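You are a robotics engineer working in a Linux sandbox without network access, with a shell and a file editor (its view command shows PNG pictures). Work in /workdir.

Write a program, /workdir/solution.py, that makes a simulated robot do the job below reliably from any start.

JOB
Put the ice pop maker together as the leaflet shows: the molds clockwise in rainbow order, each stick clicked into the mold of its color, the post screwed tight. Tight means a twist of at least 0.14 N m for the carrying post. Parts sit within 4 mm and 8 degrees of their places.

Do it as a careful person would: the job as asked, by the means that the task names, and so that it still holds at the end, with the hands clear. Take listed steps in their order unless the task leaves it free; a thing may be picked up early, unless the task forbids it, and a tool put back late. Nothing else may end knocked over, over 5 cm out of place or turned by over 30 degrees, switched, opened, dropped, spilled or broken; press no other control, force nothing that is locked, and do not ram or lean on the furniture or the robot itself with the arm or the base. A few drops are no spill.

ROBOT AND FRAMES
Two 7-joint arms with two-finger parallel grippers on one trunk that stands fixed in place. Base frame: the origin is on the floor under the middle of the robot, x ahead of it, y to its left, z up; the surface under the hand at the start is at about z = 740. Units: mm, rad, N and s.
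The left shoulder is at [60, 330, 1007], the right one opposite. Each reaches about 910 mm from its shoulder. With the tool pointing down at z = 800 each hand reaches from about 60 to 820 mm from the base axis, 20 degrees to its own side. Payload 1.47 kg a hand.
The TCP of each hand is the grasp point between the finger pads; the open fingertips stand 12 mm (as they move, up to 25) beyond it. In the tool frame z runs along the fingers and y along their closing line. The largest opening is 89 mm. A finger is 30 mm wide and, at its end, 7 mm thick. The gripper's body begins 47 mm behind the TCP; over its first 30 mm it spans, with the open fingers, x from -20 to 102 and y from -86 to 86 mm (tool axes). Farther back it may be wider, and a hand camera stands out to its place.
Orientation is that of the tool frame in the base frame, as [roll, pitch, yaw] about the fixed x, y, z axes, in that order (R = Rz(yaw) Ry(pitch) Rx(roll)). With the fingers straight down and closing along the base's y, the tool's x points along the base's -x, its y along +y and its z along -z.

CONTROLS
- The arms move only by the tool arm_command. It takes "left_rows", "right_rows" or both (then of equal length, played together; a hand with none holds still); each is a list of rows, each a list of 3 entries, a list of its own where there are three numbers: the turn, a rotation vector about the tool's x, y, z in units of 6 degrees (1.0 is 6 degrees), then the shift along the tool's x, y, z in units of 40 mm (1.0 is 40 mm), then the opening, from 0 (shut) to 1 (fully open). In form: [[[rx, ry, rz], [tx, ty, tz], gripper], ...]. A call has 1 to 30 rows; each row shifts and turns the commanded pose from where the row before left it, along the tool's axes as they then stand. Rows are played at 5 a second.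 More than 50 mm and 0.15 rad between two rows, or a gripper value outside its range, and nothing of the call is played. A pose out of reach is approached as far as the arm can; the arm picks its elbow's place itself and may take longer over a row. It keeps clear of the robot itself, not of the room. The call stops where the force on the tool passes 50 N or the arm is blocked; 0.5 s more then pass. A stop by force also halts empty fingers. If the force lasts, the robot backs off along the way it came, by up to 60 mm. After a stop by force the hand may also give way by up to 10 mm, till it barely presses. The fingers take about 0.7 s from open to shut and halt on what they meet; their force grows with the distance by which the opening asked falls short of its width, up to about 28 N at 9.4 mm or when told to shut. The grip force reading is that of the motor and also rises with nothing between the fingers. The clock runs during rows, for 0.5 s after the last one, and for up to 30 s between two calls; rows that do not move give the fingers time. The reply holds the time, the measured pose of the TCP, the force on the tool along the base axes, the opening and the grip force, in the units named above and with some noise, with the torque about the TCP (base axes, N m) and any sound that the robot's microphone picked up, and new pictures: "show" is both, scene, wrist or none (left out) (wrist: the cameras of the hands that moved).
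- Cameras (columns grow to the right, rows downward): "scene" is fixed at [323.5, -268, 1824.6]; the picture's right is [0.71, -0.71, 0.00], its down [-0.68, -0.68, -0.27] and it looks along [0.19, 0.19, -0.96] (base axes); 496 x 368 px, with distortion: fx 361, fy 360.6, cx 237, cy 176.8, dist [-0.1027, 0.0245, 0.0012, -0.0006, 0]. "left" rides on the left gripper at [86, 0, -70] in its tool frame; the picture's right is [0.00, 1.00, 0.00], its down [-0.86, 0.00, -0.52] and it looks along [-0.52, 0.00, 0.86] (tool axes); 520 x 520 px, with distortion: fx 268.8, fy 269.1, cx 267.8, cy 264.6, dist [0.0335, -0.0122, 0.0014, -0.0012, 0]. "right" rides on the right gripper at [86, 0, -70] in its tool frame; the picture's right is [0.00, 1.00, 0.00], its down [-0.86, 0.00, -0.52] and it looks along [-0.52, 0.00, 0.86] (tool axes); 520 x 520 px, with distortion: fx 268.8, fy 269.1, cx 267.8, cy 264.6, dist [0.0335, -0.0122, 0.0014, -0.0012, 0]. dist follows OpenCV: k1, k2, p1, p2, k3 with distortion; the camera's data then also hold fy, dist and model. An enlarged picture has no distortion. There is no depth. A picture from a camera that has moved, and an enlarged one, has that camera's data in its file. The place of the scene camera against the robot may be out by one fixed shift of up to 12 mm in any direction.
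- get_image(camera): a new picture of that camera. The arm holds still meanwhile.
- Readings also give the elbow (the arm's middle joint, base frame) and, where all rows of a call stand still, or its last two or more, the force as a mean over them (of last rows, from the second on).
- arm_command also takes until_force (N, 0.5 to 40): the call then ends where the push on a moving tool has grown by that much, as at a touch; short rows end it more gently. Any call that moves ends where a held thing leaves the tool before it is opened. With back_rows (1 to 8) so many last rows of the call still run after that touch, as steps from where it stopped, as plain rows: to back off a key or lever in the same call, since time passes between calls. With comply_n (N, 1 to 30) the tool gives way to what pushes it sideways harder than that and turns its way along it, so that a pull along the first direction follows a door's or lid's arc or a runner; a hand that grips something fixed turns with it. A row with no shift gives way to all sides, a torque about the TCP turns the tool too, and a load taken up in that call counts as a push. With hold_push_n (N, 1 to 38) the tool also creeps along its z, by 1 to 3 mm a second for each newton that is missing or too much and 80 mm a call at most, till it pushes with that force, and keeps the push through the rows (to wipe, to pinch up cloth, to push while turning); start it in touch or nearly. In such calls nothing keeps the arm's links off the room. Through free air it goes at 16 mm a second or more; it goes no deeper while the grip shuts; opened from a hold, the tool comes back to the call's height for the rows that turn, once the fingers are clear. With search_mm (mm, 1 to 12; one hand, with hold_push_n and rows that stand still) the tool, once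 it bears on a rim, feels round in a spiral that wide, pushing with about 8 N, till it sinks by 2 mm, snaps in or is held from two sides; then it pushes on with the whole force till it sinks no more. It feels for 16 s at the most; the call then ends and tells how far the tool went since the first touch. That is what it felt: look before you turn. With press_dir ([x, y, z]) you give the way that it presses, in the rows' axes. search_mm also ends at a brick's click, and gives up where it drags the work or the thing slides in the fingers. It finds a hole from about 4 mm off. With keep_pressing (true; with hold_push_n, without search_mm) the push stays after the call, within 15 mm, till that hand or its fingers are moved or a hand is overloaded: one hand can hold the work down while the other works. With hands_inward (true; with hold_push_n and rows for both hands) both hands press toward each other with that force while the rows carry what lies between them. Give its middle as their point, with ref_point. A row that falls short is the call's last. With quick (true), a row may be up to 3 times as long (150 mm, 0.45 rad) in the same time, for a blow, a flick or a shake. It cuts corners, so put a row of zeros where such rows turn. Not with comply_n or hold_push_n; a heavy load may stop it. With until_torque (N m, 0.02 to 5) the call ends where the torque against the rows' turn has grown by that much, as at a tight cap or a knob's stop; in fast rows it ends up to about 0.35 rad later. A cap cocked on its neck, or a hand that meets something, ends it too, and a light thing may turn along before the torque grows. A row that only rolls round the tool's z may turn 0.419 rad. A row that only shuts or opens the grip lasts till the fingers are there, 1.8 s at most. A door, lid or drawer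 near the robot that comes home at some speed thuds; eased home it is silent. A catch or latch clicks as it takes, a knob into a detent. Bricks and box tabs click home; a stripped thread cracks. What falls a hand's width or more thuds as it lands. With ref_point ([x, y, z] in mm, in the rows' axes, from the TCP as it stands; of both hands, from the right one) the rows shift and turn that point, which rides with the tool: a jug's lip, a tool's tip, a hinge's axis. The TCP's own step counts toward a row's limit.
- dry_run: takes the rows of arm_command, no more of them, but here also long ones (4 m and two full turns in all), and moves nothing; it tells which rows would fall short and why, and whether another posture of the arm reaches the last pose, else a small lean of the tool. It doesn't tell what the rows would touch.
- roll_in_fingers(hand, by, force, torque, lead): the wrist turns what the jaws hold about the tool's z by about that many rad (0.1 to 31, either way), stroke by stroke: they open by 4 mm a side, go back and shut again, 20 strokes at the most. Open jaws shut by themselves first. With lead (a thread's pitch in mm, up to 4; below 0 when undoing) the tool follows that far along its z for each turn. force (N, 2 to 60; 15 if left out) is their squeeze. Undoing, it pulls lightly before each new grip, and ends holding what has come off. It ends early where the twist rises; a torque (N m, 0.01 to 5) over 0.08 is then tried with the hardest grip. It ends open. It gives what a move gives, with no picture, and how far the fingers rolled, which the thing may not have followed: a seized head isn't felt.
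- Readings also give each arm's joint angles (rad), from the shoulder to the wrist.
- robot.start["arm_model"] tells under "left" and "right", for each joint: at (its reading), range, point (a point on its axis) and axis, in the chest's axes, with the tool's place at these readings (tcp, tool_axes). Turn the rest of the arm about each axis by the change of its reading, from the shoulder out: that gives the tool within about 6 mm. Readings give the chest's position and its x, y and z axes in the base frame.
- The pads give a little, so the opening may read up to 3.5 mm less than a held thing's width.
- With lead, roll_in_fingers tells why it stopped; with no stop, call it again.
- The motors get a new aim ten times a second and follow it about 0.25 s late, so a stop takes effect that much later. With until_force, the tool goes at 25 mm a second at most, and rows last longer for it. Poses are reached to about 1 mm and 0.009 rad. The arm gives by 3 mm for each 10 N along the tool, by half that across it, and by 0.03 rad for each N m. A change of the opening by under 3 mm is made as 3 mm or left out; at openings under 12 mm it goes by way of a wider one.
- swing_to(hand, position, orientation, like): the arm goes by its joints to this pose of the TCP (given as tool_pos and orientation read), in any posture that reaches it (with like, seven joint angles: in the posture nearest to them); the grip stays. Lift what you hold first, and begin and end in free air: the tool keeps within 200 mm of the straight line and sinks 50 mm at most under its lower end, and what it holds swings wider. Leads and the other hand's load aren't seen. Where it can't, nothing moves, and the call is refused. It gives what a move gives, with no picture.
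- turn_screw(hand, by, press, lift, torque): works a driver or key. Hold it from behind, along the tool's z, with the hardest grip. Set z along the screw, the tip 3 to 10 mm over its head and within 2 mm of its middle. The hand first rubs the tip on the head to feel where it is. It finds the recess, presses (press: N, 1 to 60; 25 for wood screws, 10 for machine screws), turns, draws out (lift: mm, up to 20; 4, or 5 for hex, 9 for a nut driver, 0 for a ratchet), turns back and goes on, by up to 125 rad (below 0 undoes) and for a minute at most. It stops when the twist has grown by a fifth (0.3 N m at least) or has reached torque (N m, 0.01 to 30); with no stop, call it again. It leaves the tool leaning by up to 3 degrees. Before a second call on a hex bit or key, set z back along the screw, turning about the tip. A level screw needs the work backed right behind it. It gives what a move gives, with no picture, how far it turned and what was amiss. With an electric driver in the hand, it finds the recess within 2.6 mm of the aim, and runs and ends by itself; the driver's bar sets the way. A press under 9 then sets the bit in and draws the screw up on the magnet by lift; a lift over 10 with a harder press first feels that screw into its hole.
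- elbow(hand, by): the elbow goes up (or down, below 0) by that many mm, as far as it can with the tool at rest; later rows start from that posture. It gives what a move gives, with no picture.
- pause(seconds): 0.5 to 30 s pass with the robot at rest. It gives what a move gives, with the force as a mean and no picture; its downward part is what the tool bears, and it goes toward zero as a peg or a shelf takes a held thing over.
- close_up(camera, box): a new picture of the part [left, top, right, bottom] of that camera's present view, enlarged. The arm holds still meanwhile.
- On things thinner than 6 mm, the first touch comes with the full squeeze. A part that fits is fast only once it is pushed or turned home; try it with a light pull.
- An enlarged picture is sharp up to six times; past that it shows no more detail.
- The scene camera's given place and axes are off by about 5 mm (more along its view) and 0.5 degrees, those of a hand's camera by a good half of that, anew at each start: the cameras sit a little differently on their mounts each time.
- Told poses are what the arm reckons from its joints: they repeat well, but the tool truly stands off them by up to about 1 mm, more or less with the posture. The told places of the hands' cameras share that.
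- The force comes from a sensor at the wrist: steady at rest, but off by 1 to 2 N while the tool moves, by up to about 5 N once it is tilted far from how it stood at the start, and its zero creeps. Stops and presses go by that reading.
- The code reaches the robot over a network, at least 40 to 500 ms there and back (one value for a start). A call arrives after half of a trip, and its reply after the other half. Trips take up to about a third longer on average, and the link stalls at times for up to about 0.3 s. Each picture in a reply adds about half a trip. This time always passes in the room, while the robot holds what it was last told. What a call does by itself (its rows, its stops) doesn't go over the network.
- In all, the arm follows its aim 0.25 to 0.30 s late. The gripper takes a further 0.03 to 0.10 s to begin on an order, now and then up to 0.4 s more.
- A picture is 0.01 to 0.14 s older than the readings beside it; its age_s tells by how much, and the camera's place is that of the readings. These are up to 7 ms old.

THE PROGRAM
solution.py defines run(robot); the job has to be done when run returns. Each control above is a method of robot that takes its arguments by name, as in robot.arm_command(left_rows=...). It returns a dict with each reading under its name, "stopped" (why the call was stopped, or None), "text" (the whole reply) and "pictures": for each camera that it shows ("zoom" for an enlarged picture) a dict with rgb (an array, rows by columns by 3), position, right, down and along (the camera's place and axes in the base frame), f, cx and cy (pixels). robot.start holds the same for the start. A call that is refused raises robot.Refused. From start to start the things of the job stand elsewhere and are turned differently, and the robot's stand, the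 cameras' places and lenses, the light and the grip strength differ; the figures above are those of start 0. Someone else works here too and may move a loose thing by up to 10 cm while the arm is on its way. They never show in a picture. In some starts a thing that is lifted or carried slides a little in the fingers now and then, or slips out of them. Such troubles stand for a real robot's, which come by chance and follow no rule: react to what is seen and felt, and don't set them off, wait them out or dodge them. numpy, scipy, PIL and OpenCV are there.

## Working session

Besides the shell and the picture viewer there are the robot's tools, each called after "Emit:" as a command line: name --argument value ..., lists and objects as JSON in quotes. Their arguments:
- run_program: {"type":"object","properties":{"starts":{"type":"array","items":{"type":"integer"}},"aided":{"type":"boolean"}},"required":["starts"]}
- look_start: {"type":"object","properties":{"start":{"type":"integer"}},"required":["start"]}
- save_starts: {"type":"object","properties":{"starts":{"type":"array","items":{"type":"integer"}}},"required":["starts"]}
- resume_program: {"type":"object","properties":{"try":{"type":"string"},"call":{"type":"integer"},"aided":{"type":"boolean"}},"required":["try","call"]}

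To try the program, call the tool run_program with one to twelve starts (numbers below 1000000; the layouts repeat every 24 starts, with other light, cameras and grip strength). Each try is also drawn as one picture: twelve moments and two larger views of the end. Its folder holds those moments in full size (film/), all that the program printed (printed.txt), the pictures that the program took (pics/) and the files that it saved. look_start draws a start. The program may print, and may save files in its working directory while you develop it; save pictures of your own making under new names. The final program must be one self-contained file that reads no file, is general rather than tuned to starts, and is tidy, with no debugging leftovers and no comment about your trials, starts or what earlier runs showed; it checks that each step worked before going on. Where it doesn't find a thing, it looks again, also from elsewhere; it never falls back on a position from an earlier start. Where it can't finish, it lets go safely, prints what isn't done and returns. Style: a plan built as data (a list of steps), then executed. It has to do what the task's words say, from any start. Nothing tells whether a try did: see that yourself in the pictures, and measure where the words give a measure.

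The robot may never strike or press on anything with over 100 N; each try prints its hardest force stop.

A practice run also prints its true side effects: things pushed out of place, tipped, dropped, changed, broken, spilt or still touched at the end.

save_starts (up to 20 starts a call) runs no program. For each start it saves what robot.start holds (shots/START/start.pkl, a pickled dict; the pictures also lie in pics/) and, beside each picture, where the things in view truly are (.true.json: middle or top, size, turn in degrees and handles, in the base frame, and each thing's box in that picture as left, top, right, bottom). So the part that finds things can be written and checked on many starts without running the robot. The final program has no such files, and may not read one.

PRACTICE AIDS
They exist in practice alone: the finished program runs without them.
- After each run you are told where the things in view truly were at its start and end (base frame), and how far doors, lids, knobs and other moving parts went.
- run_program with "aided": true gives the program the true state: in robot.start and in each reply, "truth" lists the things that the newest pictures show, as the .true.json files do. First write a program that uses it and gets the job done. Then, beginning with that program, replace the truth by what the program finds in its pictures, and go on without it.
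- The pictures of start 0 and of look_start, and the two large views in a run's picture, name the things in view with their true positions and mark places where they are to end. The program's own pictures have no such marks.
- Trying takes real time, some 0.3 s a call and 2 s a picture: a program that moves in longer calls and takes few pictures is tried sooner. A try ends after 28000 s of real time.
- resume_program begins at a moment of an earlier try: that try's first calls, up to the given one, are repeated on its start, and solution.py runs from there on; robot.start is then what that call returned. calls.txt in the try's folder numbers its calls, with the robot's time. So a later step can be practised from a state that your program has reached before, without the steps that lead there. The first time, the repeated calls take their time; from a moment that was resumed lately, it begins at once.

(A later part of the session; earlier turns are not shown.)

```bash
cd /workdir && cat dev/src/60_grips.py
```

```text
# ---------------------------------------------------------------- ways to hold a thing

class Grip:
    """The tool's pose in a thing's frame, the width between the pads, how poor the hold is, and how far
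    from the thing each open finger passes."""

    def __init__(self, tool, width, cost=0.0, play=7.0):
        self.tool, self.width, self.cost, self.play = tool, width, cost, play

    @property
    def opening(self):
        return max(self.width + 2 * self.play, 13)

    def but(self, cost, play=None):
        return Grip(self.tool, self.width, self.cost + cost, play or self.play)


def clearance(grips, poses, boxes, opened=True, enough=12.0):
    """The gripper's least gap to some boxes, for each grip and its list of tool poses (n, m, 4, 4)."""
    sizes = np.array([grip.opening if opened else grip.width for grip in grips])
    gaps = np.zeros(len(grips))
    for size in np.unique(sizes):
        placings = gripper_boxes(size).at(poses[sizes == size].reshape(-1, 4, 4))
        gaps[sizes == size] = placings.gap(boxes, enough).reshape(-1, poses.shape[1]).min(1)
    return gaps


def by_cost(grips):
    return sorted(grips, key=lambda grip: grip.cost)


def tools_of(grips):
    return np.reshape([grip.tool for grip in grips], (-1, 1, 4, 4))


BACK = 70.0
WAY_IN = np.array([shift(z=-back) for back in (0, 22, 46, BACK)])
WAY_UP = np.array([shift(z=up) for up in (25, 50, 75)])
ALL_ROUND = np.arange(-18, 18) * np.pi / 18


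def grips_at(spot, width, cost, leans=np.r_[ALL_ROUND, ALL_ROUND + np.pi / 36], depths=(4, 7, 12)):
    """Grips that close along a spot's x axis. With no lean they come from its z; the tips reach `depth` beyond it."""
    return [Grip(spot @ turn('z', side) @ turn('y', np.pi + lean) @ shift(z=depth - tip_reach(width)), width,
                 cost + 0.04 * max(12 - depth, 0) ** 2)
            for side in (np.pi / 2, -np.pi / 2) for lean in leans for depth in depths]


def spot(z, spin=0.0):
    return shift(z=z) @ turn('z', spin)


def free_of(shape, grips):
    """The grips in which only the pads touch the shape."""
    snug = clearance([grip.but(0, 2.0) for grip in grips], tools_of(grips), shape.boxes, enough=2)
    coming = clearance(grips, tools_of(grips) @ WAY_IN, shape.boxes, enough=2)
    return [grip for grip, gap in zip(grips, np.minimum(snug, coming)) if gap > 0.8]


ACROSS = np.pi / 2
FROM_THE_SIDE = ALL_ROUND[np.abs(np.sin(ALL_ROUND)) > 0.7]
GRIPS = {
    MOLD: joined(grips_at(spot(z), 43.6 + z / 14, 0) + grips_at(spot(z, ACROSS), 25.6 + z / 13, 0.3)
                 for z in (32, 12, -8, -27)),
    STICK: joined(grips_at(spot(z, spin), width, cost + 8 * abs(spin)) for spin in (0, 0.25, -0.25)
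                  for z, width, cost in ((-23, 14, 0), (-33, 14, 0.4), (36, 20.5, 0.4)))
    + grips_at(spot(9), 51, 1) + grips_at(spot(2), 51, 1, (ACROSS, -ACROSS)) + grips_at(spot(9, ACROSS), 33, 2)
    + grips_at(spot(-26, ACROSS), 3, 1.5) + grips_at(spot(34, ACROSS), 9.4, 1)
    + joined(grips_at(shift(x, y, 6.5) @ turn('y', ACROSS), 12, 5, depths=(4.5, 7))
             for x, y in [(x, y) for x in (0, 8, -8, 15, -15) for y in (14, -14)] + [(20, 0), (-20, 0)]),
    POST: joined(grips_at(spot(z, spin), width, cost, FROM_THE_SIDE) for spin in ALL_ROUND[:18]
                 for z, width, cost in ((-25, 14, 1), (0, 14, 0), (22, 14, 0), (62, 31.6, 2))),
    STAND: joined(grips_at(pocket @ shift(0, 3, 27), 50.5, 0, np.linspace(-1.04, 1.04, 21), (10,))
                  for pocket in POCKETS)}
TOP_GRIPS = {
    MOLD: grips_at(spot(32), 46, 0, (0, 0.1, 0.2, 0.3, -0.1, -0.2, -0.3), (8, 13)),
    STICK: grips_at(spot(36), 20.5, 0, (0,), (20,)) + grips_at(spot(36), 20.5, 1, (0, 0.15, -0.15), (14,)),
    POST: joined(grips_at(spot(62, spin), 31.6, 0, (0,), (12,)) for spin in ALL_ROUND[:18:2])}
GRIPS = {shape: free_of(shape, grips + TOP_GRIPS.get(shape, [])) for shape, grips in GRIPS.items()}
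TWINS = {MOLD: (0, np.pi), STICK: (0, np.pi), POST: ALL_ROUND[::3]}
MOST_LEAN = {MOLD: 0.45, STICK: 0.3, POST: 0.2}
HOVER = {MOLD: 70.0, STICK: 65.0, POST: 45.0}
STROKE = 2.1
STROKE_PATH = np.array([turn('z', roll) for roll in np.linspace(0, STROKE, 5)])
SCREWING_ROOM = around(18, 18, 0, 140) + disc(48, 135, 205) + disc(80, 200, 520)


def meeting_places():
    """Poses for the middle between two hands that meet, the handiest first."""
    spots = itertools.product((440, 505, 570), (-130, 0, 130), (880, 940, 1000), (0, 0.45, 0.9, 1.35))
    options = [(abs(pitch - 0.3) + abs(roll) + abs(yaw) + (z - 880) / 60 + abs(y) / 300 + abs(x - 500) / 150,
                shift(x, y, z) @ turn('z', yaw) @ turn('y', -pitch) @ turn('x', roll) @ frame(-UP, (0, -1, 0)))
               for x, y, z, pitch in spots for roll, yaw in ((0, 0), (0.35, 0), (-0.35, 0), (0, 0.4), (0, -0.4))]
    return np.array([H for _, H in sorted(options, key=lambda option: option[0])])


MEETING_PLACES = meeting_places()


class Planner(Finder):
    """Chooses how to pick a part up, whether to pass it from hand to hand, and how to set it in."""

    def __init__(self, robot):
        super().__init__(robot)
        self.shunned = []

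    def setbacks(self, T):
        """How often a grip near this tool pose has gone wrong."""
        return sum(distance < 15 and angle < 0.4 for distance, angle in (apart(T, U) for U in self.shunned))

    def reachable(self, hand, poses, things):
        """Which lists of poses (n, m, 4, 4) the arm reaches in one posture, with its links clear of the things.

        An elbow that is swung aside moves much with the tool, so it has to keep farther from the walls."""
        if not len(poses):
            return np.zeros(0, bool)
        q, ok = hand.chain.inverse(poses)
        links = hand.chain.links(q)
        ok &= (links.gap(things, 15) > 8) & (links.gap(self.walls, 110) > 20 + 100 * np.abs(q[:, 2]))
        steady = np.abs(np.diff(q.reshape(len(poses), -1, 7), axis=1)).max((1, 2)) < 1.0
        return ok.reshape(len(poses), -1).all(1) & steady

    def picks(self, hand, thing, extra=Boxes()):
        """The grips by which the hand can take a thing where it is, the best first."""
        tilts = np.arccos(-(thing.pose @ tools_of(GRIPS[thing.shape]))[:, 0, 2, 2].clip(-1, 1))
        grips = [grip.but(3 * tilt ** 2 + cost, play) for grip, tilt in zip(GRIPS[thing.shape], tilts) if tilt < 1.05
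                 for play, cost in ((7.0, 0), (3.5, 2))]
        clutter = self.clutter(thing) + self.walls + hand.other.boxes_at(hand.other.rest) + extra
        rise = shift()[None] if thing is self.stand else WAY_UP
        # Each test gives the gaps, the least gap that will do, the gap that is wanted, and the price of a mm less.
        tests = (
            lambda g, T: (clearance(g, T, self.table + self.plates, False), 0.3, 4, 0.8),
            lambda g, T: (clearance(g, T @ WAY_IN, clutter), 1.0, 9, 0.8),
            lambda g, T: (clearance(g, rise @ T, clutter, False), 0.0, 4, 0.3),
            lambda g, T: (clearance(g, T, self.cloth), -np.inf, 6, 0.3))
        for test in tests:
            if grips:
                gaps, least, wanted, price = test(grips, thing.pose @ tools_of(grips))
                grips = [grip.but(price * max(wanted - gap, 0)) for grip, gap in zip(grips, gaps) if gap > least]
        T = thing.pose @ tools_of(grips)
        ok = self.reachable(hand, np.hstack([T, T @ WAY_IN[-1], rise[-1] @ T]), clutter + self.table)
        return by_cost(grip.but(3 * self.setbacks(thing.pose @ grip.tool)) for grip in itertools.compress(grips, ok))

    def all_picks(self, hands, thing):
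        """The picks of all these hands as (grip, hand), the best first."""
        return sorted(((grip, hand) for hand in hands for grip in self.picks(hand, thing)), key=lambda o: o[0].cost)

    def settings(self, hand, part, grips):
        """The grips in which the hand can set the part in, camera outward, each with the part's turn in its seat."""
        options = [(grip.but(0, 4.0), spin) for grip in grips for spin in TWINS[part.shape]
                   if -grip.tool[2, 2] > np.cos(MOST_LEAN[part.shape])
                   and (part is self.post or (turn('z', spin) @ grip.tool)[1, 0] > 0.8)]
        unsteadied = part is self.post and hand.other.held is not self.stand
        if not options or unsteadied and not self.steadying_grips(hand.other):
            return []
        grips = [grip for grip, _ in options]
        tools = np.array([[self.stand.pose @ part.seat @ turn('z', spin) @ grip.tool] for grip, spin in options])
        work = tools @ (STROKE_PATH if part is self.post else shift()[None])
        clutter = self.clutter(part)
        gaps = clearance(grips, np.hstack([work, tools @ WAY_IN[1:], WAY_UP[:2] @ tools]), clutter)
        costs = 0.6 * np.maximum(9 - gaps, 0)
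        if hand.other.held is self.stand:
            clutter += hand.other.arm_boxes()
            room = clearance(grips, work, hand.other.arm_boxes(), enough=60)
            gaps, costs = np.minimum(gaps, room), costs + (60 - room) / 10
        ok = self.reachable(hand, np.hstack([shift(z=HOVER[part.shape]) @ tools, work]), clutter) & (gaps > 1.0)
        if part is self.post:
            costs += 0.3 * np.abs(hand.chain.inverse(work)[0][:, 6]).reshape(len(work), -1).max(1)
        found = [(grip.but(cost + 12 * (1 - grip.tool[2, 2] ** 2), 6.0), spin)
                 for (grip, spin), cost, good in zip(options, costs, ok) if good]
        return sorted(found, key=lambda option: option[0].cost)

    def passes(self, giving, grips):
        """The grips that the other hand can take while one holds the part, the best first."""
        if not grips:
            return []
        shut, opened = (gripper_boxes(gap).at(giving.tool) for gap in (giving.width, giving.width + 12))
        leaving = sum((gripper_boxes(giving.width + 12).at(giving.tool @ back) for back in WAY_IN[1:3]), opened)
        tools = tools_of(grips)
        gaps = np.minimum(clearance(grips, tools @ WAY_IN, shut), clearance(grips, tools, leaving, False))
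        return by_cost(grip.but(0.5 * max(10 - gap, 0)) for grip, gap in zip(grips, gaps) if gap > 3)

    def meeting(self, hand, part, giving, taking):
        """A pose of the part, low over the table, in which one hand can pass it to the other. None if there is none."""
        a, b = giving.tool[:3, 2], taking.tool[:3, 2]
        centre = (giving.tool + taking.tool)[:3, 3] / 2
        middle = frame(a + b + 0.01 * taking.tool[:3, 0], hand.side * (a - b) + 1e-6, centre)
        things, holds = self.obstacles(part) + self.walls, ((hand, giving), (hand.other, taking))
        for batch in np.array_split(MEETING_PLACES @ inv(middle), 9):
            for arm, grip in holds:
                tools = batch[:, None] @ grip.tool @ WAY_IN[[0, -1]]
                roomy = clearance([grip] * len(batch), tools, things, enough=30) > 25
                batch = batch[roomy & self.reachable(arm, tools, things)]
            for H in batch[part.shape.boxes.at(batch).gap(things) > 25]:
                one, other = (arm.chain.links(arm.chain.inverse(H @ grip.tool)[0]) for arm, grip in holds)
                if one.gap(Boxes(other.poses[0], other.halves), 60)[0] > 50:
                    return H
        return None

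    def route(self, hand, part, giving, passes, endings):
        """The way on from a hold with at most so many passes: its cost, and the next grip and meeting if any."""
        direct = self.settings(hand, part, [Grip(giving.tool, giving.width)])
        if direct:
            return direct[0][0].cost, None
        if hand.other not in endings:
            endings[hand.other] = [grip for grip, _ in self.settings(hand.other, part, TOP_GRIPS[part.shape])]
        for taking in self.passes(giving, endings[hand.other])[:4] if passes else ():
            H = self.meeting(hand, part, giving, taking)
            if H is not None:
                return 6 + taking.cost, (taking, H)
        if passes > 1:
            low = [g for g in GRIPS[part.shape] if g.tool[2, 3] < 5 and abs(g.tool[2, 2]) < 0.4 or g.tool[2, 2] > 0.6]
            for taking in self.passes(giving, low)[:12]:
                cost, _ = self.route(hand.other, part, taking, 1, endings)
                H = self.meeting(hand, part, giving, taking) if cost < np.inf else None
                if H is not None:
                    return 8 + taking.cost + cost, (taking, H)
        return np.inf, None

    def choose_pick(self, part):
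        """The hand and grip with which the part gets into its seat most easily."""
        options = self.all_picks(self.hands, part)
        best, endings = (np.inf, None, None), {}
        for hand in self.hands:
            for grip, _ in self.settings(hand, part, [grip for grip, owner in options if owner is hand])[:1]:
                pick = next(g for g, owner in options if g.tool is grip.tool and owner is hand)
                best = min(best, (grip.cost + 2 * (hand is not self.nearer_hand(part)), hand, pick), key=lambda o: o[0])
        for passes, least, tries in ((1, 6, 60), (2, 14, 6)):
            for grip, hand in options[:tries]:
                if grip.cost + least + 1 < best[0]:
                    cost = grip.cost + self.route(hand, part, grip, passes, endings)[0]
                    best = min(best, (cost + 2 * (hand is not self.nearer_hand(part)), hand, grip), key=lambda o: o[0])
        if best[1] is None:
            raise Trouble(f'there is no way to take the {part.name}')
        return best[1:]

    def steadying_grips(self, hand, move=np.eye(4), margin=0.0):
        """The grips on the stand, after a move of it, that leave room to turn the post; first from the hand's side."""
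        here = self.stand.pose
        self.stand.pose = there = move @ here
        screwing = hand.other.boxes_at(shift(*there[:2, 3], TABLE_Z + 185) @ turn('z', np.pi) @ DOWN, Boxes())
        taken = SCREWING_ROOM.at(there) + screwing + self.clutter(self.stand)
        grips = self.picks(hand, self.stand, taken.grown(margin))
        self.stand.pose = here
        return sorted(grips, key=lambda grip: grip.cost + 3 * max(hand.side * (there @ grip.tool)[1, 2], 0))

    def stand_moves(self):
        """The free moves of the stand over the table, and no move at all; first those that suit both hands best."""
        here = self.stand.pose
        grid = itertools.product(range(430, 680, 20), range(-120, 121, 15))
        shifts = np.array([np.eye(4)] + [shift(x - here[0, 3], y) for x, y in grid])
        things = self.clutter(self.stand, *self.riders())
        body = disc(87, 0, POCKET_TOP, 6).at(here)
        gaps = [body.at(np.eye(4) + share * (shifts - np.eye(4))).gap(things + self.plates + self.cloth, 10)
                for share in np.linspace(0, 1, 9)]
        shifts = shifts[np.min(gaps, axis=0) > min(gaps[0][0] - 0.5, 4)]
        work = np.array([pocket @ frame((0, -0.15, -1), (0, 1, 0), (0, 0, z)) for pocket in POCKETS for z in (95, 200)])
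        tools = shifts[:, None] @ here @ work
        missed = sum((~hand.chain.inverse(tools)[1]).reshape(len(shifts), -1).sum(1) for hand in self.hands)
        lengths = np.linalg.norm(shifts[:, :3, 3], axis=1)
        near_edge = np.maximum(485 - (shifts @ here)[:, 0, 3], 0) / 20
        crowded = (60 - body.at(shifts).gap(things, 60)) / 30
        costs = 2 * missed + near_edge + 1.5 * (lengths > 0) + lengths / 150 + crowded
        moves = [(cost + abs(yaw) + 1.2 * (yaw != 0 and length == 0), S @ here @ turn('z', yaw) @ inv(here))
                 for S, cost, length in zip(shifts, costs, lengths) for yaw in (0, 0.25, -0.25, 0.5, -0.5)]
        return [move for _, move in sorted(moves, key=lambda option: option[0])[:60]]

    def free_spots(self, hand):
        """Tool poses in which the held part is as low as can be on a bare piece of the table, the best first."""
        part, load = hand.held, hand.tool_boxes()
        turns = [turn('z', yaw) @ turn('y', tilt) @ DOWN @ turn('z', roll) for yaw in ALL_ROUND[::6]
                 for tilt in (0, 0.4, 0.8, 1.1) for roll in ALL_ROUND[::9]]
        turns.append(pose(hand.pose[:3, :3]))
        options = []
        for R in turns:
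            low = resting(part.shape, R @ inv(hand.grip), TABLE_Z) @ hand.grip
            low[2, 3] += max(3 - gripper_boxes(hand.gap + 10).at(shift(500) @ low).gap(self.table)[0], 0)
            height = (low @ inv(hand.grip))[2, 3]
            options += [(height + abs(y - hand.side * 200) / 30 + abs(x - 480) / 20, shift(x, y) @ low)
                        for x in (400, 450, 500, 550) for y in range(-400, 401, 80)]
        tools = np.array([T for _, T in sorted(options, key=lambda option: option[0])])[:, None]
        things = self.clutter(part) + self.plates + self.cloth + self.walls
        tools = tools[load.at(tools[:, 0]).gap(things, 50) > 45]
        return tools[self.reachable(hand, np.hstack([tools, shift(z=60) @ tools, tools @ WAY_IN[-1]]), things), 0]
```

```bash
cd /workdir && cat dev/src/70_job.py dev/src/80_plan.py
```

```text
# ---------------------------------------------------------------- handling the things

THREAD_PITCH, TIGHT, KNOB_OPENING, CLICK_FORCE = 2.0, 0.2, 44.0, 40.0
# Heights over the seat: from where a part goes down slowly, and below which it is past the rim.
DESCENT = {POST: (15, 8), MOLD: (5, 4), STICK: (11, 4.8)}


class Job(Planner):
    """The skills of which the job is made."""

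    def __init__(self, robot):
        super().__init__(robot)
        self.stand_in_doubt = True

    def approach(self, hand, T):
        """Goes on to a pose, feeling for anything in the way."""
        if self.glide(hand, T, 6, until_force=6)['stopped']:
            if apart(hand.pose, T)[0] > 3.5:
                self.glide(hand, hand.pose @ shift(z=-50))
                raise Trouble(f'the {hand.name} hand touched something on its way')
            self.glide(hand, hand.pose @ shift(z=-0.8))

    def close_on(self, hand, thing, grip):
        self.set_fingers(hand, 0)
        if not max(grip.width - 6, 0.3) < hand.gap < grip.width + 5:
            self.let_go(hand, grip.opening)
            raise Trouble(f'the {hand.name} hand missed the {thing.name}')
        hand.held, hand.grip, hand.width = thing, inv(thing.pose) @ hand.pose, grip.width

    def let_go(self, hand, opening=None):
        """Opens a little and draws the hand back along its fingers."""
        hand.held = None
        self.set_fingers(hand, opening or max(hand.width + 10, 13))
        self.back_off(hand, BACK)

    def notice_loss(self, hand):
        """Tells whether the hand has lost its part, which is then taken to lie below it."""
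        if hand.held in self.parts and hand.gap < max(hand.width - 6, 0.3):
            part, hand.held = hand.held, None
            part.pose = shift(z=TABLE_Z + 20 - part.pose[2, 3]) @ part.pose
            return True
        return False

    def check_hold(self, hand):
        part = hand.held
        if self.notice_loss(hand):
            raise Trouble(f'the {part.name} slipped out of the {hand.name} hand')

    def behold(self, hand, lookers, over_stand=False):
        """Makes sure that the hand still has its part, and sees how it sits in the fingers. Gives the views."""
        self.check_hold(hand)
        focus = np.vstack([hand.held.points, self.stand.points]) if over_stand else hand.held.points
        views = [self.look(looker, focus) for looker in lookers]
        if over_stand and not self.follow_stand(views):
            raise Trouble('the stand is not where it was')
        if not self.measure_grip(hand, views):
            raise Trouble(f'the {hand.held.name} is not seen in the {hand.name} hand')
        return views

    def still_there(self, hand, thing):
        """Looks whether a thing is where it was seen; where the camera is too low or blocked, it is taken to be."""
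        before, view = thing.pose, self.look(hand)
        if view.pose[2, 3] < TABLE_Z + 75:
            return True
        self.notice_changes(view)
        in_sight = view.shows(placed(before, thing.shape.points), self.screens(thing)).mean() > 0.4
        return thing.pose is before and not (in_sight and self.shown(thing, view) < POOR)

    def take(self, hand, thing, grip):
        """Grips a thing where it was seen, looking on the way whether it is still there."""
        T = thing.pose @ grip.tool
        self.shunned.append(T)
        self.go(hand, T @ WAY_IN[-1])
        self.set_fingers(hand, grip.opening)
        if not self.still_there(hand, thing):
            raise Trouble(f'the {thing.name} is not where it was')
        self.approach(hand, T)
        if not self.still_there(hand, thing):
            self.glide(hand, T @ WAY_IN[-1], 15)
            raise Trouble(f'the {thing.name} is not where it was')
        self.close_on(hand, thing, grip)
        self.shunned.pop()

    def pick(self, part):
        self.locate(part)
        self.ready_stand()
        hand, grip = self.choose_pick(part)
        self.park(hand.other)
        self.take(hand, part, grip)
        hand.grip = grip.tool
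        self.glide(hand, WAY_UP[-1] @ hand.pose, 15)
        return hand

    def pass_on(self, giver, grip, meeting):
        """Hands a part over in the air and gives the hand that has it then."""
        part, taker = giver.held, giver.other
        self.park(taker)
        self.go(giver, meeting @ giver.grip)
        self.check_hold(giver)
        if not self.travel(taker, part.pose @ grip.tool @ shift(z=-BACK - 30)):
            self.go(taker, part.pose @ grip.tool @ WAY_IN[-1])
        self.set_fingers(taker, max(grip.opening, 60))
        planned = part.pose
        self.behold(giver, self.hands)
        if apart(planned, part.pose)[0] > 15 or not self.passes(Grip(giver.grip, giver.width), [grip]):
            self.park(taker)
            return giver
        taker.opening = grip.opening
        self.glide(taker, part.pose @ grip.tool @ WAY_IN[-1], still=3)
        self.approach(taker, part.pose @ grip.tool)
        self.close_on(taker, part, grip)
        self.let_go(giver)
        giver.opening = FULL_GAP
        self.back_off(giver, 30, still=2)
        self.behold(taker, self.hands)
        self.park(giver)
        return taker

    def fetch(self, part):
        """Gets the part into a hand that can set it in, and gives that hand."""
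        hand = next((hand for hand in self.hands if hand.held is part), None) or self.pick(part)
        self.check_hold(hand)
        self.ready_stand()
        for _ in range(5):
            cost, step = self.route(hand, part, Grip(hand.grip, hand.width), 2, {})
            if step is None:
                break
            hand = self.pass_on(hand, *step)
        if step is not None or cost == np.inf:
            self.put_down(hand)
            raise Trouble(f'the {part.name} could not be set in from that hold')
        return hand

    def put_down(self, hand):
        self.park(hand.other)
        spot = next((T for T in self.free_spots(hand)[:12] if self.travel(hand, shift(z=60) @ T)), None)
        if spot is None:
            raise Trouble(f'there is no room to put the {hand.held.name} down')
        self.glide(hand, spot, 4, until_force=4)
        self.let_go(hand)

    def ready_stand(self):
        """Makes sure of where the stand is, and slides it to where both hands reach every pocket and can steady it."""
        if not self.stand_in_doubt:
            return
        free = [hand for hand in self.hands if not hand.held]
        self.locate_stand(min(free, key=lambda hand: hand is not self.nearer_hand(self.stand)))
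        handle = self.post if self.post.done else self.stand
        options = self.all_picks(free, handle)[:40]
        for enough, move in itertools.product((all, any), self.stand_moves()):
            if self.post.done or enough(self.steadying_grips(hand, move, 4) for hand in free):
                stays = np.allclose(move, np.eye(4))
                if stays or any(self.slide_stand(hand, handle, grip, move) for grip, hand in options):
                    break
        self.stand_in_doubt = False

    def slide_stand(self, hand, handle, grip, move):
        """Moves the stand over the table with this grip. Tells whether the grip was fit for it."""
        before, things = self.stand.pose, self.clutter(self.stand, *self.riders())
        tool, waiting = handle.pose @ grip.tool, hand.other.boxes_at(hand.other.rest)
        path = np.array([between(tool, move @ tool, share) for share in np.linspace(0, 1, 8)])
        path = np.vstack([path, path[-1] @ WAY_IN])[None]
        if clearance([grip], path, things)[0] < 5 or not self.reachable(hand, path, things + waiting)[0]:
            return False
        self.park(hand.other)
        self.take(hand, handle, grip)
        start = hand.pose
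        self.glide(hand, shift(z=3 * (handle is self.post)) @ move @ start, 10, until_force=12)
        self.glide(hand, shift(z=start[2, 3] - hand.pose[2, 3]) @ hand.pose)
        self.note_stand(hand.pose @ inv(start) @ before)
        self.let_go(hand)
        self.locate_stand(hand)
        return True

    def bring_over_seat(self, hand):
        """Carries the held part to above its seat, and gives its turn there."""
        part = hand.held
        if not hand.other.held:
            self.park(hand.other)
        above = shift(z=HOVER[part.shape]) @ self.stand.pose @ part.seat
        for _, spin in self.settings(hand, part, [Grip(hand.grip, hand.width)]):
            if self.travel(hand, above @ turn('z', spin) @ hand.grip):
                self.check_hold(hand)
                return turn('z', spin)
        raise Trouble(f'the {part.name} cannot be brought over its seat')

    def watchers(self, hand):
        """Lets the other camera watch the held part from the side, if it can. Gives the hands that watch."""
        part, down = hand.held, shift(z=-HOVER[hand.held.shape])
        points = np.vstack([part.points, placed(shift(z=-35), part.points)])
        points = points[points[:, 2] < part.pose[2, 3]]
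        screens = self.screens(part) + hand.arm_boxes() + gripper_boxes(hand.gap).at(down @ hand.pose)
        other = hand.other
        if other.held or self.find_view(other, points, 260, [self.look(hand)], screens, rolled=0, spread=1.35):
            return [hand, other]
        return [hand]

    def line_up(self, hand, spin, lookers):
        """Lines the held part up over its seat, and gives the tool's pose for the seat."""
        part = hand.held
        for _ in range(4):
            views = self.behold(hand, lookers, over_stand=True)
            if not self.settings(hand, part, [Grip(hand.grip, hand.width)]):
                raise Trouble(f'the {part.name} has slid in the fingers')
            seat = self.place_for(part, views) @ spin @ hand.grip
            above = shift(z=HOVER[part.shape]) @ seat
            distance, angle = apart(hand.pose, above)
            self.glide(hand, above, 8)
            if distance < 6 and angle < 0.08:
                return seat
        raise Trouble(f'the {part.name} does not hold still in the fingers')

    def lower(self, hand, seat):
        """Lowers the held part till it touches, slowly at the last. Gives the rest of the way to its seat."""
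        if not self.glide(hand, shift(z=DESCENT[hand.held.shape][0]) @ seat, 3, until_force=5)['stopped']:
            self.glide(hand, shift(z=-8) @ seat, 1.5, until_force=4)
        self.check_hold(hand)
        return (hand.pose - seat)[2, 3]

    def feel_way_in(self, hand, seat):
        """Feels round for the opening, where the part has landed on its rim."""
        down = (hand.pose[:3, :3].T @ -UP).tolist()
        self.play(hand, [[[0, 0, 0], [0, 0, 0]]] * 3, hold_push_n=8, search_mm=4, press_dir=down)
        return (hand.pose - seat)[2, 3]

    def set_in(self, hand):
        """Sets the held part into its seat, as far as it goes without force. Gives the hands that watch."""
        part, spin = hand.held, self.bring_over_seat(hand)
        lookers = self.watchers(hand)
        seat, home = self.line_up(hand, spin, lookers), DESCENT[part.shape][1]
        if self.lower(hand, seat) > home and self.feel_way_in(hand, seat) > home + 2.8:
            raise Trouble(f'the {part.name} caught on a rim')
        return lookers

    def leave_in_seat(self, hand, part, lookers):
        """Lets go after a part was set in, and looks whether it sits as it should."""
        self.let_go(hand)
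        self.set_fingers(hand, 75)
        part.seated = True
        self.note_stand(self.stand.pose)
        views = [self.look(looker, np.vstack([part.points, self.stand.points])) for looker in lookers]
        if not (self.follow_stand(views) and self.check_seat(part, views)):
            views = joined(self.locate_stand(looker) for looker in self.hands)
            if not self.check_seat(part, views):
                raise Trouble(f'the {part.name} does not sit in its place')

    def hold_stand(self, hand):
        """Takes hold of the stand from the side, out of the way of the hand that turns the post."""
        self.locate_stand(hand)
        for grip in self.steadying_grips(hand)[:8]:
            if self.travel(hand, self.stand.pose @ grip.tool @ WAY_IN[-1]):
                return self.take(hand, self.stand, grip)
        raise Trouble('the stand cannot be held')

    def start_post(self):
        """Sets the post on the stud of the steadied stand, and gives the hand that has its knob."""
        hand = self.fetch(self.post)
        self.park(hand)
        self.hold_stand(hand.other)
        self.set_in(hand)
        self.post.seated = True
        return hand

    def retake_post(self):
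        """Steadies the stand and grips the knob of the post that already stands on its stud."""
        self.ready_stand()
        hand = next((hand for hand in self.hands[::-1] if self.steadying_grips(hand.other)), self.right)
        self.hold_stand(hand.other)
        for grip, spin in self.settings(hand, self.post, TOP_GRIPS[POST][:1])[:1]:
            self.take(hand, self.post, Grip(shift(z=3) @ turn('z', spin) @ grip.tool, grip.width))
        if hand.held is not self.post:
            raise Trouble("the post's knob cannot be reached")
        return hand

    def post_is_down(self, hand):
        """Touches the knob from above with shut fingers, to feel whether the post has gone all the way down."""
        top = frame(-UP, hand.pose[:3, 0], placed(self.stand.pose @ self.post.seat, (0, 0, 74 + tip_reach(0))))
        self.glide(hand, shift(z=18) @ top)
        self.set_fingers(hand, 0)
        self.glide(hand, shift(z=-6) @ top, 1.5, until_force=3)
        height = (hand.pose - top)[2, 3]
        self.glide(hand, shift(z=50) @ top)
        return height < 3.2

    def screw_post(self, post):
        """Turns the post down, stroke by stroke on the side away from the steadying hand, till the twist is reached.

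        A post that was started before is first turned back by a stroke, in case it is cocked."""
        again = post.seated
        hand = self.retake_post() if again else self.start_post()
        knob = placed(post.pose, (0, 0, 62))
        start = frame(-UP, hand.pose[:3, 0], (knob[0], knob[1], hand.pose[2, 3]))
        hand.held, tight = None, False
        if again or apart(hand.pose, start)[1] > 0.04:
            self.set_fingers(hand, KNOB_OPENING)
            if again:
                self.glide(hand, start @ turn('z', STROKE))
                self.set_fingers(hand, 0)
            self.glide(hand, start, 5)
        for _ in range(18):
            reply = self.call('roll_in_fingers', hand=hand.name, by=STROKE, lead=THREAD_PITCH, torque=TIGHT)
            hand.opening = hand.gap
            if reply['stopped']:
                tight = 'torque asked' in reply['stopped']
                break
            start[2, 3] -= THREAD_PITCH * STROKE / (2 * np.pi) * (start[2, 3] - self.stand.pose[2, 3] > 165)
            self.glide(hand, start)
        self.set_fingers(hand, KNOB_OPENING)
        down = self.post_is_down(hand)
        self.park(hand)
        self.leave_in_seat(hand.other, post, [hand.other])
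        if not (tight and down):
            raise Trouble('the post is not screwed home')

    def place_mold(self, mold):
        hand = self.fetch(mold)
        self.leave_in_seat(hand, mold, self.set_in(hand))

    def brings_along(self, hand, mold, lookers):
        """Lifts the held stick a little, and tells whether its mold comes along."""
        low, up = hand.pose, shift(z=10)
        self.glide(hand, up @ low)
        views = [self.look(looker, mold.points) for looker in lookers]
        stays, rises = (support(views, MOLD, mold.cue, T, self.screens(mold), 2.0) for T in (mold.pose, up @ mold.pose))
        self.glide(hand, low, 2, until_force=4)
        return rises > stays

    def place_stick(self, stick):
        """Sets a stick into its mold and presses ever harder till it clicks."""
        hand, snaps = self.fetch(stick), self.snaps
        lookers = self.set_in(hand)
        touch = hand.pose
        for depth in np.arange(3, 30, 1.5):
            if self.snaps > snaps or hand.force[2] > CLICK_FORCE:
                break
            if self.glide(hand, shift(z=-depth) @ touch, 3, still=1)['stopped']:
                break
        self.glide(hand, shift(z=1) @ hand.pose)
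        if self.snaps == snaps and not self.brings_along(hand, self.molds[self.sticks.index(stick)], lookers):
            raise Trouble(f'the {stick.name} did not click')
        self.leave_in_seat(hand, stick, lookers)

    def recover(self, unload):
        """After a trouble: sees what is still held, and gets the hands into free air.

        A loose part stays in its hand unless it is to be put down."""
        self.stand_in_doubt = True
        for hand in sorted(self.hands, key=lambda hand: hand.held is self.stand):
            if hand.held is self.stand or hand.held and hand.held.seated:
                self.let_go(hand)
                self.note_stand(self.stand.pose)
            self.notice_loss(hand)
            cramped = self.room(hand, hand.joints) < 10
            if cramped and hand.held:
                self.glide(hand, shift(z=70) @ hand.pose, 15)
            elif cramped:
                self.back_off(hand, 50)
        order = sorted(self.hands, key=lambda hand: hand.held is not None)
        for _ in range(3):
            stuck = [hand for hand in order if not self.withdraw(hand)]
            for hand in stuck:
                if not self.withdraw(hand):
                    self.glide(hand, shift(z=40) @ hand.pose, 10, until_force=8)
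        for hand in self.hands:
            if hand.held and unload:
                self.put_down(hand)
                self.park(hand)

    def inspect(self):
        """Looks the stand over with both cameras; a part that is not seen in its seat is no longer done."""
        views = joined(self.locate_stand(hand) for hand in self.hands)
        covered = [mold for mold, stick in zip(self.molds, self.sticks) if stick.seated]
        for part in self.riders():
            if part not in covered:
                part.done &= self.check_seat(part, views)


# ---------------------------------------------------------------- the plan

ROUNDS, TRIES = 3, 6


def make_plan(job):
    """The steps in the leaflet's order, each as (what is to be done, the skill, the part, the parts it rests on)."""
    return ([('screw the post tight', job.screw_post, job.post, [])]
            + [(f'put the {mold.name} in its pocket', job.place_mold, mold, []) for mold in job.molds]
            + [(f'click the {stick.name} into its mold', job.place_stick, stick, [mold])
               for mold, stick in zip(job.molds, job.sticks)])


def attempt(job, title, skill, *arguments):
    """Tries a step a few times, and tells whether it worked."""
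    mishaps = Trouble, job.robot.Refused, ValueError  # the last comes of a picture with nothing to fit
    for count in range(1, TRIES + 1):
        try:
            skill(*arguments)
            return True
        except mishaps as trouble:
            print(f'{title}: {trouble}')
        for _ in range(3):
            try:
                job.recover(unload=count % 2 == 0)
                break
            except mishaps as trouble:
                print(f'getting the hands free: {trouble}')
    return False


def run(robot):
    job = Job(robot)
    plan = make_plan(job)
    if attempt(job, 'find the things', job.survey):
        for _ in range(ROUNDS):
            for title, skill, part, below in plan:
                if not part.done and all(other.done for other in below):
                    part.done = attempt(job, title, skill, part)
            attempt(job, 'look the work over', job.inspect)
            if all(part.done for part in job.parts):
                break
    attempt(job, 'take the hands away', job.recover, True)
    for title, _, part, _ in plan:
        if not part.done:
            print(f'not done: {title}')
```

```bash
cd /workdir && cat dev/debug.py dev/ld.py dev/gofail.py dev/sm.sh dev/main_full.py dev/main_inject.py
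```

```text
# ================= development only
import pickle, time, traceback
np.set_printoptions(precision=1, suppress=True, linewidth=200)
DBG = dict(views=[], truth={}, t=0.0, events=[], n=0)
DBG['log'] = []
def log(*a): DBG['log'].append(' '.join(str(x) for x in ('[%4.0f #%d]' % (DBG['t'], DBG['n']),) + a))
_call = Bench.call
def call(self, control, **a):
    DBG['n'] += 1
    q0 = {h.name: h.joints for h in self.hands}
    try: r = _call(self, control, **a)
    except self.robot.Refused as e:
        log('REFUSED', control, str(e)[:200]); raise
    DBG['t'] = r.get('time', DBG['t'])
    if r.get('truth'):
        DBG['now'] = {t['name']: t for t in r['truth']}; DBG['truth'].update(DBG['now'])
    if r.get('pictures'): DBG['pic'] = list(r['pictures'].values())[0]
    if r.get('stopped'): log('stopped', control, r['stopped'].replace('the force on the tool changed by as much as was asked; the commanded pose now lies on the row\'s line, as far along as the tool got', 'touch'))
    DBG['reply'] = r
    DBG.setdefault('trace', []).append((DBG['n'], DBG['t'], control, self.left.joints, self.right.joints, max([len(v) for k, v in a.items() if 'rows' in k] + [0])))
    for line in r['text'].split('\n'):
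        if 'leant' in line or 'hardest press' in line and line != DBG.get('pressed'): log('LEANT', line[:200]); DBG['pressed'] = line
    if self.plates.halves.size and control in ('arm_command', 'swing_to'):
        g = self.right.chain.links(self.right.joints).gap(self.walls)[0]
        if g < 8: log('NEAR WALL %.0f' % g, control, self.right.joints.round(2).tolist())
    if control == 'swing_to' and self.plates.halves.size:
        h = getattr(self, a['hand']); G = self.gaps(h, np.linspace(q0[h.name], h.joints, 40))
        for row, name in zip(G[1:3], ('tool', 'links')):
            if row.min() < min(row[0] - 3, row[-1] - 3, 6) or row[-1] < 0: log('TIGHT', h.name, name, row[[0, row.argmin(), -1]])
    if a.get('until_force') == 3: DBG['touch'] = r[[k for k in a if 'rows' in k][0][:-5] + '_tool_pos'][2] - 740 - 168 - tip_reach(0)
    return r
Bench.call = call
_look = Bench.look
def look(self, hand, focus=None):
    v = _look(self, hand, focus); v.id = len(DBG['views'])
    pic = dict(DBG['pic']); pic['rgb'] = cv2.imencode('.jpg', np.asarray(pic['rgb']), [cv2.IMWRITE_JPEG_QUALITY, 97, cv2.IMWRITE_JPEG_SAMPLING_FACTOR, cv2.IMWRITE_JPEG_SAMPLING_FACTOR_444])[1].tobytes()
    DBG['views'].append(dict(hand=hand.name, pic=pic, blind=(v.blind.poses, v.blind.halves), truth=DBG.get('now'), call=DBG['n'], tool=hand.pose,
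                             things={t.name: t.pose for t in [self.stand] + self.parts}))
    return v
Bench.look = look
def tname(t): return {'stand': 'ice pop stand', 'post': 'carrying post'}.get(t.name, t.name)
def terr(t, T=None):
    T = t.pose if T is None else T
    r = DBG['truth'].get(tname(t))
    if r is None or T is None: return '-'
    c = T[:3, 3] + (T[:3, 2] * 17 if t.name == 'stand' else 0)
    return 'err %s tilt %.0f/%d' % (c - r['centre'], np.degrees(np.arccos(np.clip(T[2, 2], -1, 1))), r['tilt'])
def state(b):
    B = lambda x: (x.poses, x.halves)
    return dict(things={t.name: t.pose for t in [b.stand] + b.parts}, eyes={h.name: (h.eye.mount, h.eye.white) for h in b.hands},
                boxes={k: B(getattr(b, k)) for k in ('walls', 'plates', 'troughs', 'pegs', 'leaflet', 'cloth')},
                start={k: v for k, v in b.robot.start.items() if k != 'pictures'})
def dump(b):
    pickle.dump(dict(state(b), views=DBG['views'], truth=DBG['truth'], events=DBG['events'], trace=DBG.get('trace')), open('data.pkl', 'wb'))
def desc(g): return 'w%.0f play%.0f cost%.1f z%.0f lean%.0f' % (g.width, g.play, g.cost, (g.tool @ shift(z=tip_reach(g.width) - 10))[2, 3], np.degrees(np.arccos(np.clip(-g.tool[2, 2], -1, 1))))
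def delta(A, B):
    D = inv(A) @ B
    return '%s %s' % (D[:3, 3], np.degrees(Rot.from_matrix(D[:3, :3]).as_rotvec()))
def wrap(cls, name, after, before=None):
    f = getattr(cls, name)
    def g(self, *a, **k):
        pre = before(self, *a, **k) if before else None
        r = f(self, *a, **k)
        after(self, r, pre, *a, **k)
        return r
    setattr(cls, name, g)
wrap(Finder, 'locate', lambda s, r, pre, p: log('located', p.name, terr(p), ['%d:%.2f' % (v.id, s.shown(p, v)) for v in r]))
wrap(Planner, 'choose_pick', lambda s, r, pre, p: log('pick', p.name, r[0].name, desc(r[1]), 'tilt %.0f' % np.degrees(np.arccos(-(p.pose @ r[1].tool)[2, 2]))))
wrap(Finder, 'measure_grip', lambda s, r, pre, h, V: log('grip', h.name, [v.id for v in V], 'gap', h.gap, 'score %s %.2f' % ('' if r else 'FAIL', support(V, h.held.shape, h.held.cue, h.held.pose, s.screens(h.held))), 'moved', delta(inv(pre) @ shift(z=0), inv(h.grip)), terr(h.held)), lambda s, h, V: h.grip)
wrap(Finder, 'follow_stand', lambda s, r, pre, V: log('stand', r, [v.id for v in V], delta(pre, s.stand.pose), terr(s.stand)), lambda s, V: s.stand.pose)
wrap(Job, 'pass_on', lambda *a: None, lambda s, h, g, H: log('pass', h.name, desc(g), H[:3, 3]))
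def _cs(s, r, pre, p, V):
    place = s.stand.pose @ p.seat
    T = refine(V, p.shape, p.cue, place, s.screens(p), (6, 4, 2, 1.5), (1, 1, 4, 0.03, 0.03, 0.001) if p is s.post else (2, 2, 3, 0.04, 0.04, 0.1))
    log('seat', p.name, r, [v.id for v in V], '%.2f' % support(V, p.shape, p.cue, T, s.screens(p)), delta(place, T), terr(p, place))
wrap(Finder, 'check_seat', _cs)
wrap(Job, 'slide_stand', lambda s, r, pre, h, hd, g, m: r and log('slid', h.name, hd.name, desc(g), delta(pre, s.stand.pose)), lambda s, *a: s.stand.pose)
wrap(Job, 'lower', lambda s, r, pre, h, *a: log('lowered', '%.1f' % r, h.force))
wrap(Job, 'feel_way_in', lambda s, r, pre, h, *a: log('FELT', '%.1f' % r, h.force, delta(pre, h.pose), DBG['reply']['text'][:200].split('\n')[0]), lambda s, h, *a: h.pose)
wrap(Finder, 'place_for', lambda s, r, pre, p, V: p in s.sticks and log('mold at', delta(s.stand.pose @ p.seat, r), terr(s.molds[s.sticks.index(p)], r @ inv(STICK_IN_MOLD))))
wrap(Job, 'watchers', lambda s, r, pre, h: len(r) < 2 and log('NO WATCHER'))
wrap(Job, 'post_is_down', lambda s, r, pre, h: log('post down', r, '%.1f' % DBG['touch'], terr(s.post, s.stand.pose @ s.post.seat)))
wrap(Job, 'put_down', lambda *a: None, lambda s, h: log('PUT DOWN', h.held.name))
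wrap(Job, 'take', lambda *a: None, lambda s, h, t, g: log('hold', h.name, desc(g), (t.pose @ g.tool)[:3, 2]) if t is s.stand else None)
def snapshot(b, why):
    DBG['events'].append(dict(why=str(why), call=DBG['n'], things={t.name: (t.pose, t.seated) for t in [b.stand] + b.parts},
                              hands={h.name: dict(joints=h.joints, gap=h.gap, pose=h.pose, grip=h.grip, width=h.width, held=h.held and h.held.name) for h in b.hands}))
_go = Bench.go
def go(self, hand, T):
    DBG['goal'] = (hand.name, T)
    try: _go(self, hand, T)
    except Trouble as e:
        if 'no clear way' in str(e): snapshot(self, 'go'); DBG['events'][-1]['goal'] = (hand.name, T)
        raise
Bench.go = go
import pickle,sys,time,glob
for f in sorted(glob.glob('dev/src/*.py')): exec(compile(open(f).read(),f,'exec'))
np.set_printoptions(precision=1,suppress=True,linewidth=170)
src=open('dev/vt.py').read(); exec(src[src.index('def draw'):src.index('def loadv')]); exec(src[src.index('def crop'):src.index('def calibrated')])
class FakeRobot:
    class Refused(Exception): pass
    def __init__(s,start): s.start=start
def load(run,cls=None,views=True):
    d=pickle.load(open(glob.glob(f'runs/{run}/data.pkl')[-1],'rb'))
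    b=(cls or globals().get('Job',Finder))(FakeRobot(d['start']))
    for h in b.hands: h.eye.mount,h.eye.white=d['eyes'][h.name]
    for k,v in d['boxes'].items(): setattr(b,k,Boxes(*v))
    b.by={t.name:t for t in [b.stand]+b.parts}
    for k,T in d['things'].items(): b.by[k].pose=T
    b.d=d; b.truth=d['truth']
    def view(i):
        v=d['views'][i]; pic=dict(v['pic']); pic['rgb']=cv2.imdecode(np.frombuffer(pic['rgb'],np.uint8),1)
        x=View(pic,getattr(b,v['hand']).eye,Boxes(*v['blind'])); x.rgb=pic['rgb']; x.hand=v['hand']; x.info=v; x.id=i; return x
    b.view=view
    return b
def tname(t): return {'stand': 'ice pop stand', 'post': 'carrying post'}.get(t.name, t.name)
def terr(b,t,T=None):
    T=t.pose if T is None else T
    if T is None: return None
    return T[:3,3]+(T[:3,2]*17 if t.name=='stand' else 0)-b.truth[tname(t)]['centre']
def restore(b,k):
    e=b.d['events'][k]
    for n,(T,s) in e['things'].items(): b.by[n].pose,b.by[n].seated=T,s
    for h in b.hands:
        for a,v in e['hands'][h.name].items(): setattr(h,a,b.by[v] if a=='held' and v else v)
    return e
def desc(g): return 'w%.0f play%.0f cost%.1f z%.0f lean%.0f'%(g.width,g.play,g.cost,(g.tool@shift(z=tip_reach(g.width)-10))[2,3],np.degrees(np.arccos(np.clip(-g.tool[2,2],-1,1))))
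def why(b,p,h=None,n=12):
    h=h or b.nearer_hand(p)
    tilts=np.arccos(-(p.pose@tools_of(GRIPS[p.shape]))[:,0,2,2].clip(-1,1))
    G=[(g.but(0,3.5),t) for g,t in zip(GRIPS[p.shape],tilts) if t<1.05]
    gs=[g for g,_ in G]; T=p.pose@tools_of(gs)
    names={t.name:t.boxes for t in [b.stand]+b.parts if t is not p and t.pose is not None}; names.update(leaf=b.leaflet,walls=b.walls,troughs=b.troughs,arm=h.other.boxes_at(h.other.rest))
    ok=b.reachable(h,np.hstack([T,T@WAY_IN[-1],WAY_UP[-1]@T]),b.clutter(p)+b.table+b.walls)
    fl=clearance(gs,T,b.table+b.plates,False)
    gaps={k:clearance(gs,T@WAY_IN,v) for k,v in names.items()}; up=clearance(gs,WAY_UP@T,b.clutter(p),False)
    worst=np.min([fl,up]+list(gaps.values()),axis=0)-20*~ok
    for i in np.argsort(-worst)[:n]:
        print(desc(gs[i]),'tilt%.0f floor %.1f up %.1f'%(np.degrees(G[i][1]),fl[i],up[i]),ok[i],T[i,0,:3,2],{k:round(float(v[i]),1) for k,v in gaps.items() if v[i]<6})
def show(b,ids,things,out='v/x.png',size=400,cols=4):
    ims=[]
    for i in ids:
        v=b.view(i); im=cv2.resize(v.smooth.clip(0,255).astype(np.uint8),None,fx=2,fy=2,interpolation=cv2.INTER_CUBIC)
        for t in things:
            T=v.info['things'][t.name] if not isinstance(t,tuple) else t[1]; t=t[0] if isinstance(t,tuple) else t
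            if T is None: continue
            for px in v.project(outline(v,t.shape,T,Boxes())[0])[0]: cv2.circle(im,tuple(np.round(px*2+0.5).astype(int).tolist()),1,(255,0,255),-1)
        im=cv2.resize(im,(size,size),interpolation=cv2.INTER_AREA); cv2.putText(im,str(i),(4,16),0,0.55,(255,255,255),2); ims.append(im)
    while len(ims)%min(cols,len(ims)): ims.append(ims[0]*0)
    c=min(cols,len(ims)); cv2.imwrite(out,np.vstack([np.hstack(ims[k:k+c]) for k in range(0,len(ims),c)])[...,::-1])
def tile(ims,out='v/x.png',cols=3):
    while len(ims)%min(cols,len(ims)): ims.append(ims[0]*0)
    c=min(cols,len(ims)); cv2.imwrite(out,np.vstack([np.hstack(ims[k:k+c]) for k in range(0,len(ims),c)])[...,::-1])
def zoomed(v,t,T,size=400,cue=False,screens=Boxes(),pad=25,more=()):
    px=v.project(placed(T,t.shape.points))[0]; c=(px.min(0)+px.max(0))/2; s=size/(np.ptp(px,axis=0).max()+2*pad)
    M=np.array([[s,0,size/2-s*c[0]],[0,s,size/2-s*c[1]]])
    src=np.dstack([v.cue(t.cue)*255]*3) if cue else v.smooth*(1.0 if v.smooth.mean()>90 else 1.4)
    im=cv2.warpAffine(src.clip(0,255).astype(np.uint8),M,(size,size),flags=cv2.INTER_CUBIC)
    for U,col in [(T,(255,0,255))]+[(U,(0,255,255)) for U in more]:
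        for p in v.project(outline(v,t.shape,U,screens)[0])[0]: cv2.circle(im,tuple(np.round(M@np.r_[p,1]).astype(int).tolist()),1,col,-1)
    cv2.putText(im,str(v.id),(4,16),0,0.55,(255,255,255),2); return im
exec(open('dev/ld.py').read())
import os
def parts_room(b,h,q):
    tool,links=h.tool_boxes().at(h.chain.forward(q)[0]),h.chain.links(q)
    names={t.name:t.boxes for t in [b.stand]+b.parts if t is not h.held and t.pose is not None}
    names.update(leaf=b.leaflet,walls=b.walls,troughs=b.troughs,table=b.table,cloth=b.cloth)
    out={}
    for k,v in names.items():
        for n,x in(('t',tool),('l',links)):
            g=x.gap(v).min()
            if g<18: out[n+':'+k]=round(g)
    for n,x,m in(('t',tool,15),('l',links,30)):
        g=x.gap(h.other.arm_boxes(),70).min()-m
        if g<18: out[n+':arm']=round(g)
    return out
for d in sorted(glob.glob(f'runs/{sys.argv[1]}*')):
    b=load(os.path.basename(d))
    for k,e in enumerate(b.d['events']):
        if e['why']=='go':
            restore(b,k); h=getattr(b,e['goal'][0]); T=e['goal'][1]; q,ok=h.chain.inverse(T)
            L=[l for l in open(d+'/log.txt') if 'REFUSED' in l and abs(int(l.split('#')[1].split(']')[0])-e['call'])<5]
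            print(d[-7:],e['call'],h.name,h.held and h.held.name,'from',h.pose[:3,3],parts_room(b,h,h.joints),'to',T[:3,3],ok,parts_room(b,h,q),'other',h.other.pose[:3,3],'refused',len(L))
#!/bin/bash
# sm.sh RUN : short summary of the logs
for d in $(ls -d /workdir/runs/$1_start* | sort -V); do echo "== ${d##*/} $(grep END $d/log.txt)"; grep -E "TROUBLE|CRASH|GAVE|FELT|NO WATCHER|PUT DOWN|Error|LEANT|NEAR WALL|TIGHT|blocked" $d/log.txt | sed -E 's/TROUBLE (screw|put|click) the ([a-z]+( mold| stick)?)[^:]*:/\2:/; s/the (left|right) arm was stopped.*left the tool.*/SLIP/' | cut -c1-${2:-130}; done
_run, _Job, _print = run, Job, print
def print(*a):
    if isinstance(__import__('sys').exc_info()[1], ValueError): log('CRASH', traceback.format_exc()[-1200:])
    log('TROUBLE', *a); snapshot(DBG['job'], a[0]); DBG['troubles'] = DBG.get('troubles', 0) + ('left the tool' not in a[0])
    if DBG['troubles'] > MOST: raise SystemError('too many troubles')
MOST = 14
def Job(robot):
    DBG['job'] = _Job(robot); return DBG['job']
def _survey(s, r, pre):
    log('survey', '; '.join('%s %s' % (p.name, terr(p)[4:]) for p in s.parts))
wrap(Finder, 'survey', _survey)
for _name in ('find_stand', 'find_leaflet', 'find_boards', 'find_table'):
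    def _w(f, name):
        def g(*a):
            r = f(*a)
            log(name, r if name == 'find_table' else ['%.2f %s' % (s, T[:2, 3]) for s, T in (r if name == 'find_boards' else [r])]); return r
        return g
    globals()[_name] = _w(globals()[_name], _name)
_glide = Bench.glide
def glide(self, hand, T, *a, **k):
    r = _glide(self, hand, T, *a, **k)
    if 'heard' in r['text']: log(r['text'][r['text'].index('heard'):].split('\n')[0], hand.force)
    return r
Bench.glide = glide
def run(robot):
    try: _run(robot)
    except SystemError: log('GAVE UP')
    except Exception: _print(traceback.format_exc()[-600:]); log('CRASH', traceback.format_exc()[-1500:])
    log('END', sum(p.done for p in DBG['job'].parts), 'cpu %.0f' % time.process_time(), 'MB', __import__('resource').getrusage(0).ru_maxrss // 1024)
    dump(DBG['job']); open('log.txt', 'w').write('\n'.join(DBG['log']) + '\n')
_c2 = Bench.call
def call2(self, control, **a):
    if control == 'roll_in_fingers':
        DBG['rolls'] = DBG.get('rolls', 0) + 1
        if DBG['rolls'] == 3: raise Trouble('INJECTED')
    r = _c2(self, control, **a)
    if control == 'roll_in_fingers': log('roll', DBG['rolls'], r['stopped'], getattr(self, a['hand']).pose[2, 3].round(1))
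    return r
Bench.call = call2
_pd = _Job.post_is_down
def pd(self, hand):
    r = _pd(self, hand)
    DBG['pd'] = DBG.get('pd', 0) + 1
    return r and DBG['pd'] > 1
_Job.post_is_down = pd
MOST = 10
```

```bash
cd /workdir && head -c 2500 runs/028_start38/log.txt; echo; python3 dev/gofail.py 028_start38 2>&1 | head -40
```

```text
[   4 #1] TROUBLE find the things: there is no clear way for the right hand
[  15 #5] TROUBLE find the things: there is no clear way for the right hand
[  22 #9] TROUBLE find the things: there is no clear way for the right hand
[  28 #13] TROUBLE find the things: there is no clear way for the right hand
[  34 #17] TROUBLE find the things: there is no clear way for the right hand
[  40 #21] TROUBLE find the things: there is no clear way for the right hand
[  51 #29] TROUBLE not done: screw the post tight
[  51 #29] TROUBLE not done: put the red mold in its pocket
[  51 #29] TROUBLE not done: put the orange mold in its pocket
[  51 #29] TROUBLE not done: put the yellow mold in its pocket
[  51 #29] TROUBLE not done: put the green mold in its pocket
[  51 #29] TROUBLE not done: put the blue mold in its pocket
[  51 #29] TROUBLE not done: click the red stick into its mold
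[  51 #29] TROUBLE not done: click the orange stick into its mold
[  51 #29] TROUBLE not done: click the yellow stick into its mold
[  51 #29] GAVE UP
[  51 #29] END 0 cpu 22 MB 218

start38 1 right None from [ 568.5 -324.2 1011.5] {'l:walls': -133} to [ 330. -350. 1080.] [ True] {} other [ 330.1  349.8 1080.6] refused 0
start38 5 right None from [ 567.5 -324.4 1180.8] {'l:walls': -85} to [ 330. -350. 1080.] [ True] {} other [ 329.9  349.9 1079.9] refused 0
start38 9 right None from [ 566.6 -324.4 1244.7] {'l:walls': -6} to [ 330. -350. 1080.] [ True] {} other [ 330.   349.9 1079.9] refused 0
start38 13 right None from [ 565.5 -325.  1248.1] {'l:walls': -7} to [ 330. -350. 1080.] [ True] {} other [ 329.9  349.9 1079.9] refused 0
start38 17 right None from [ 563.3 -323.2 1251.6] {'l:walls': -6} to [ 330. -350. 1080.] [ True] {} other [ 329.9  349.9 1079.9] refused 0
start38 21 right None from [ 562.6 -323.3 1254.9] {'l:walls': -5} to [ 330. -350. 1080.] [ True] {} other [ 329.9  349.9 1079.9] refused 0
```

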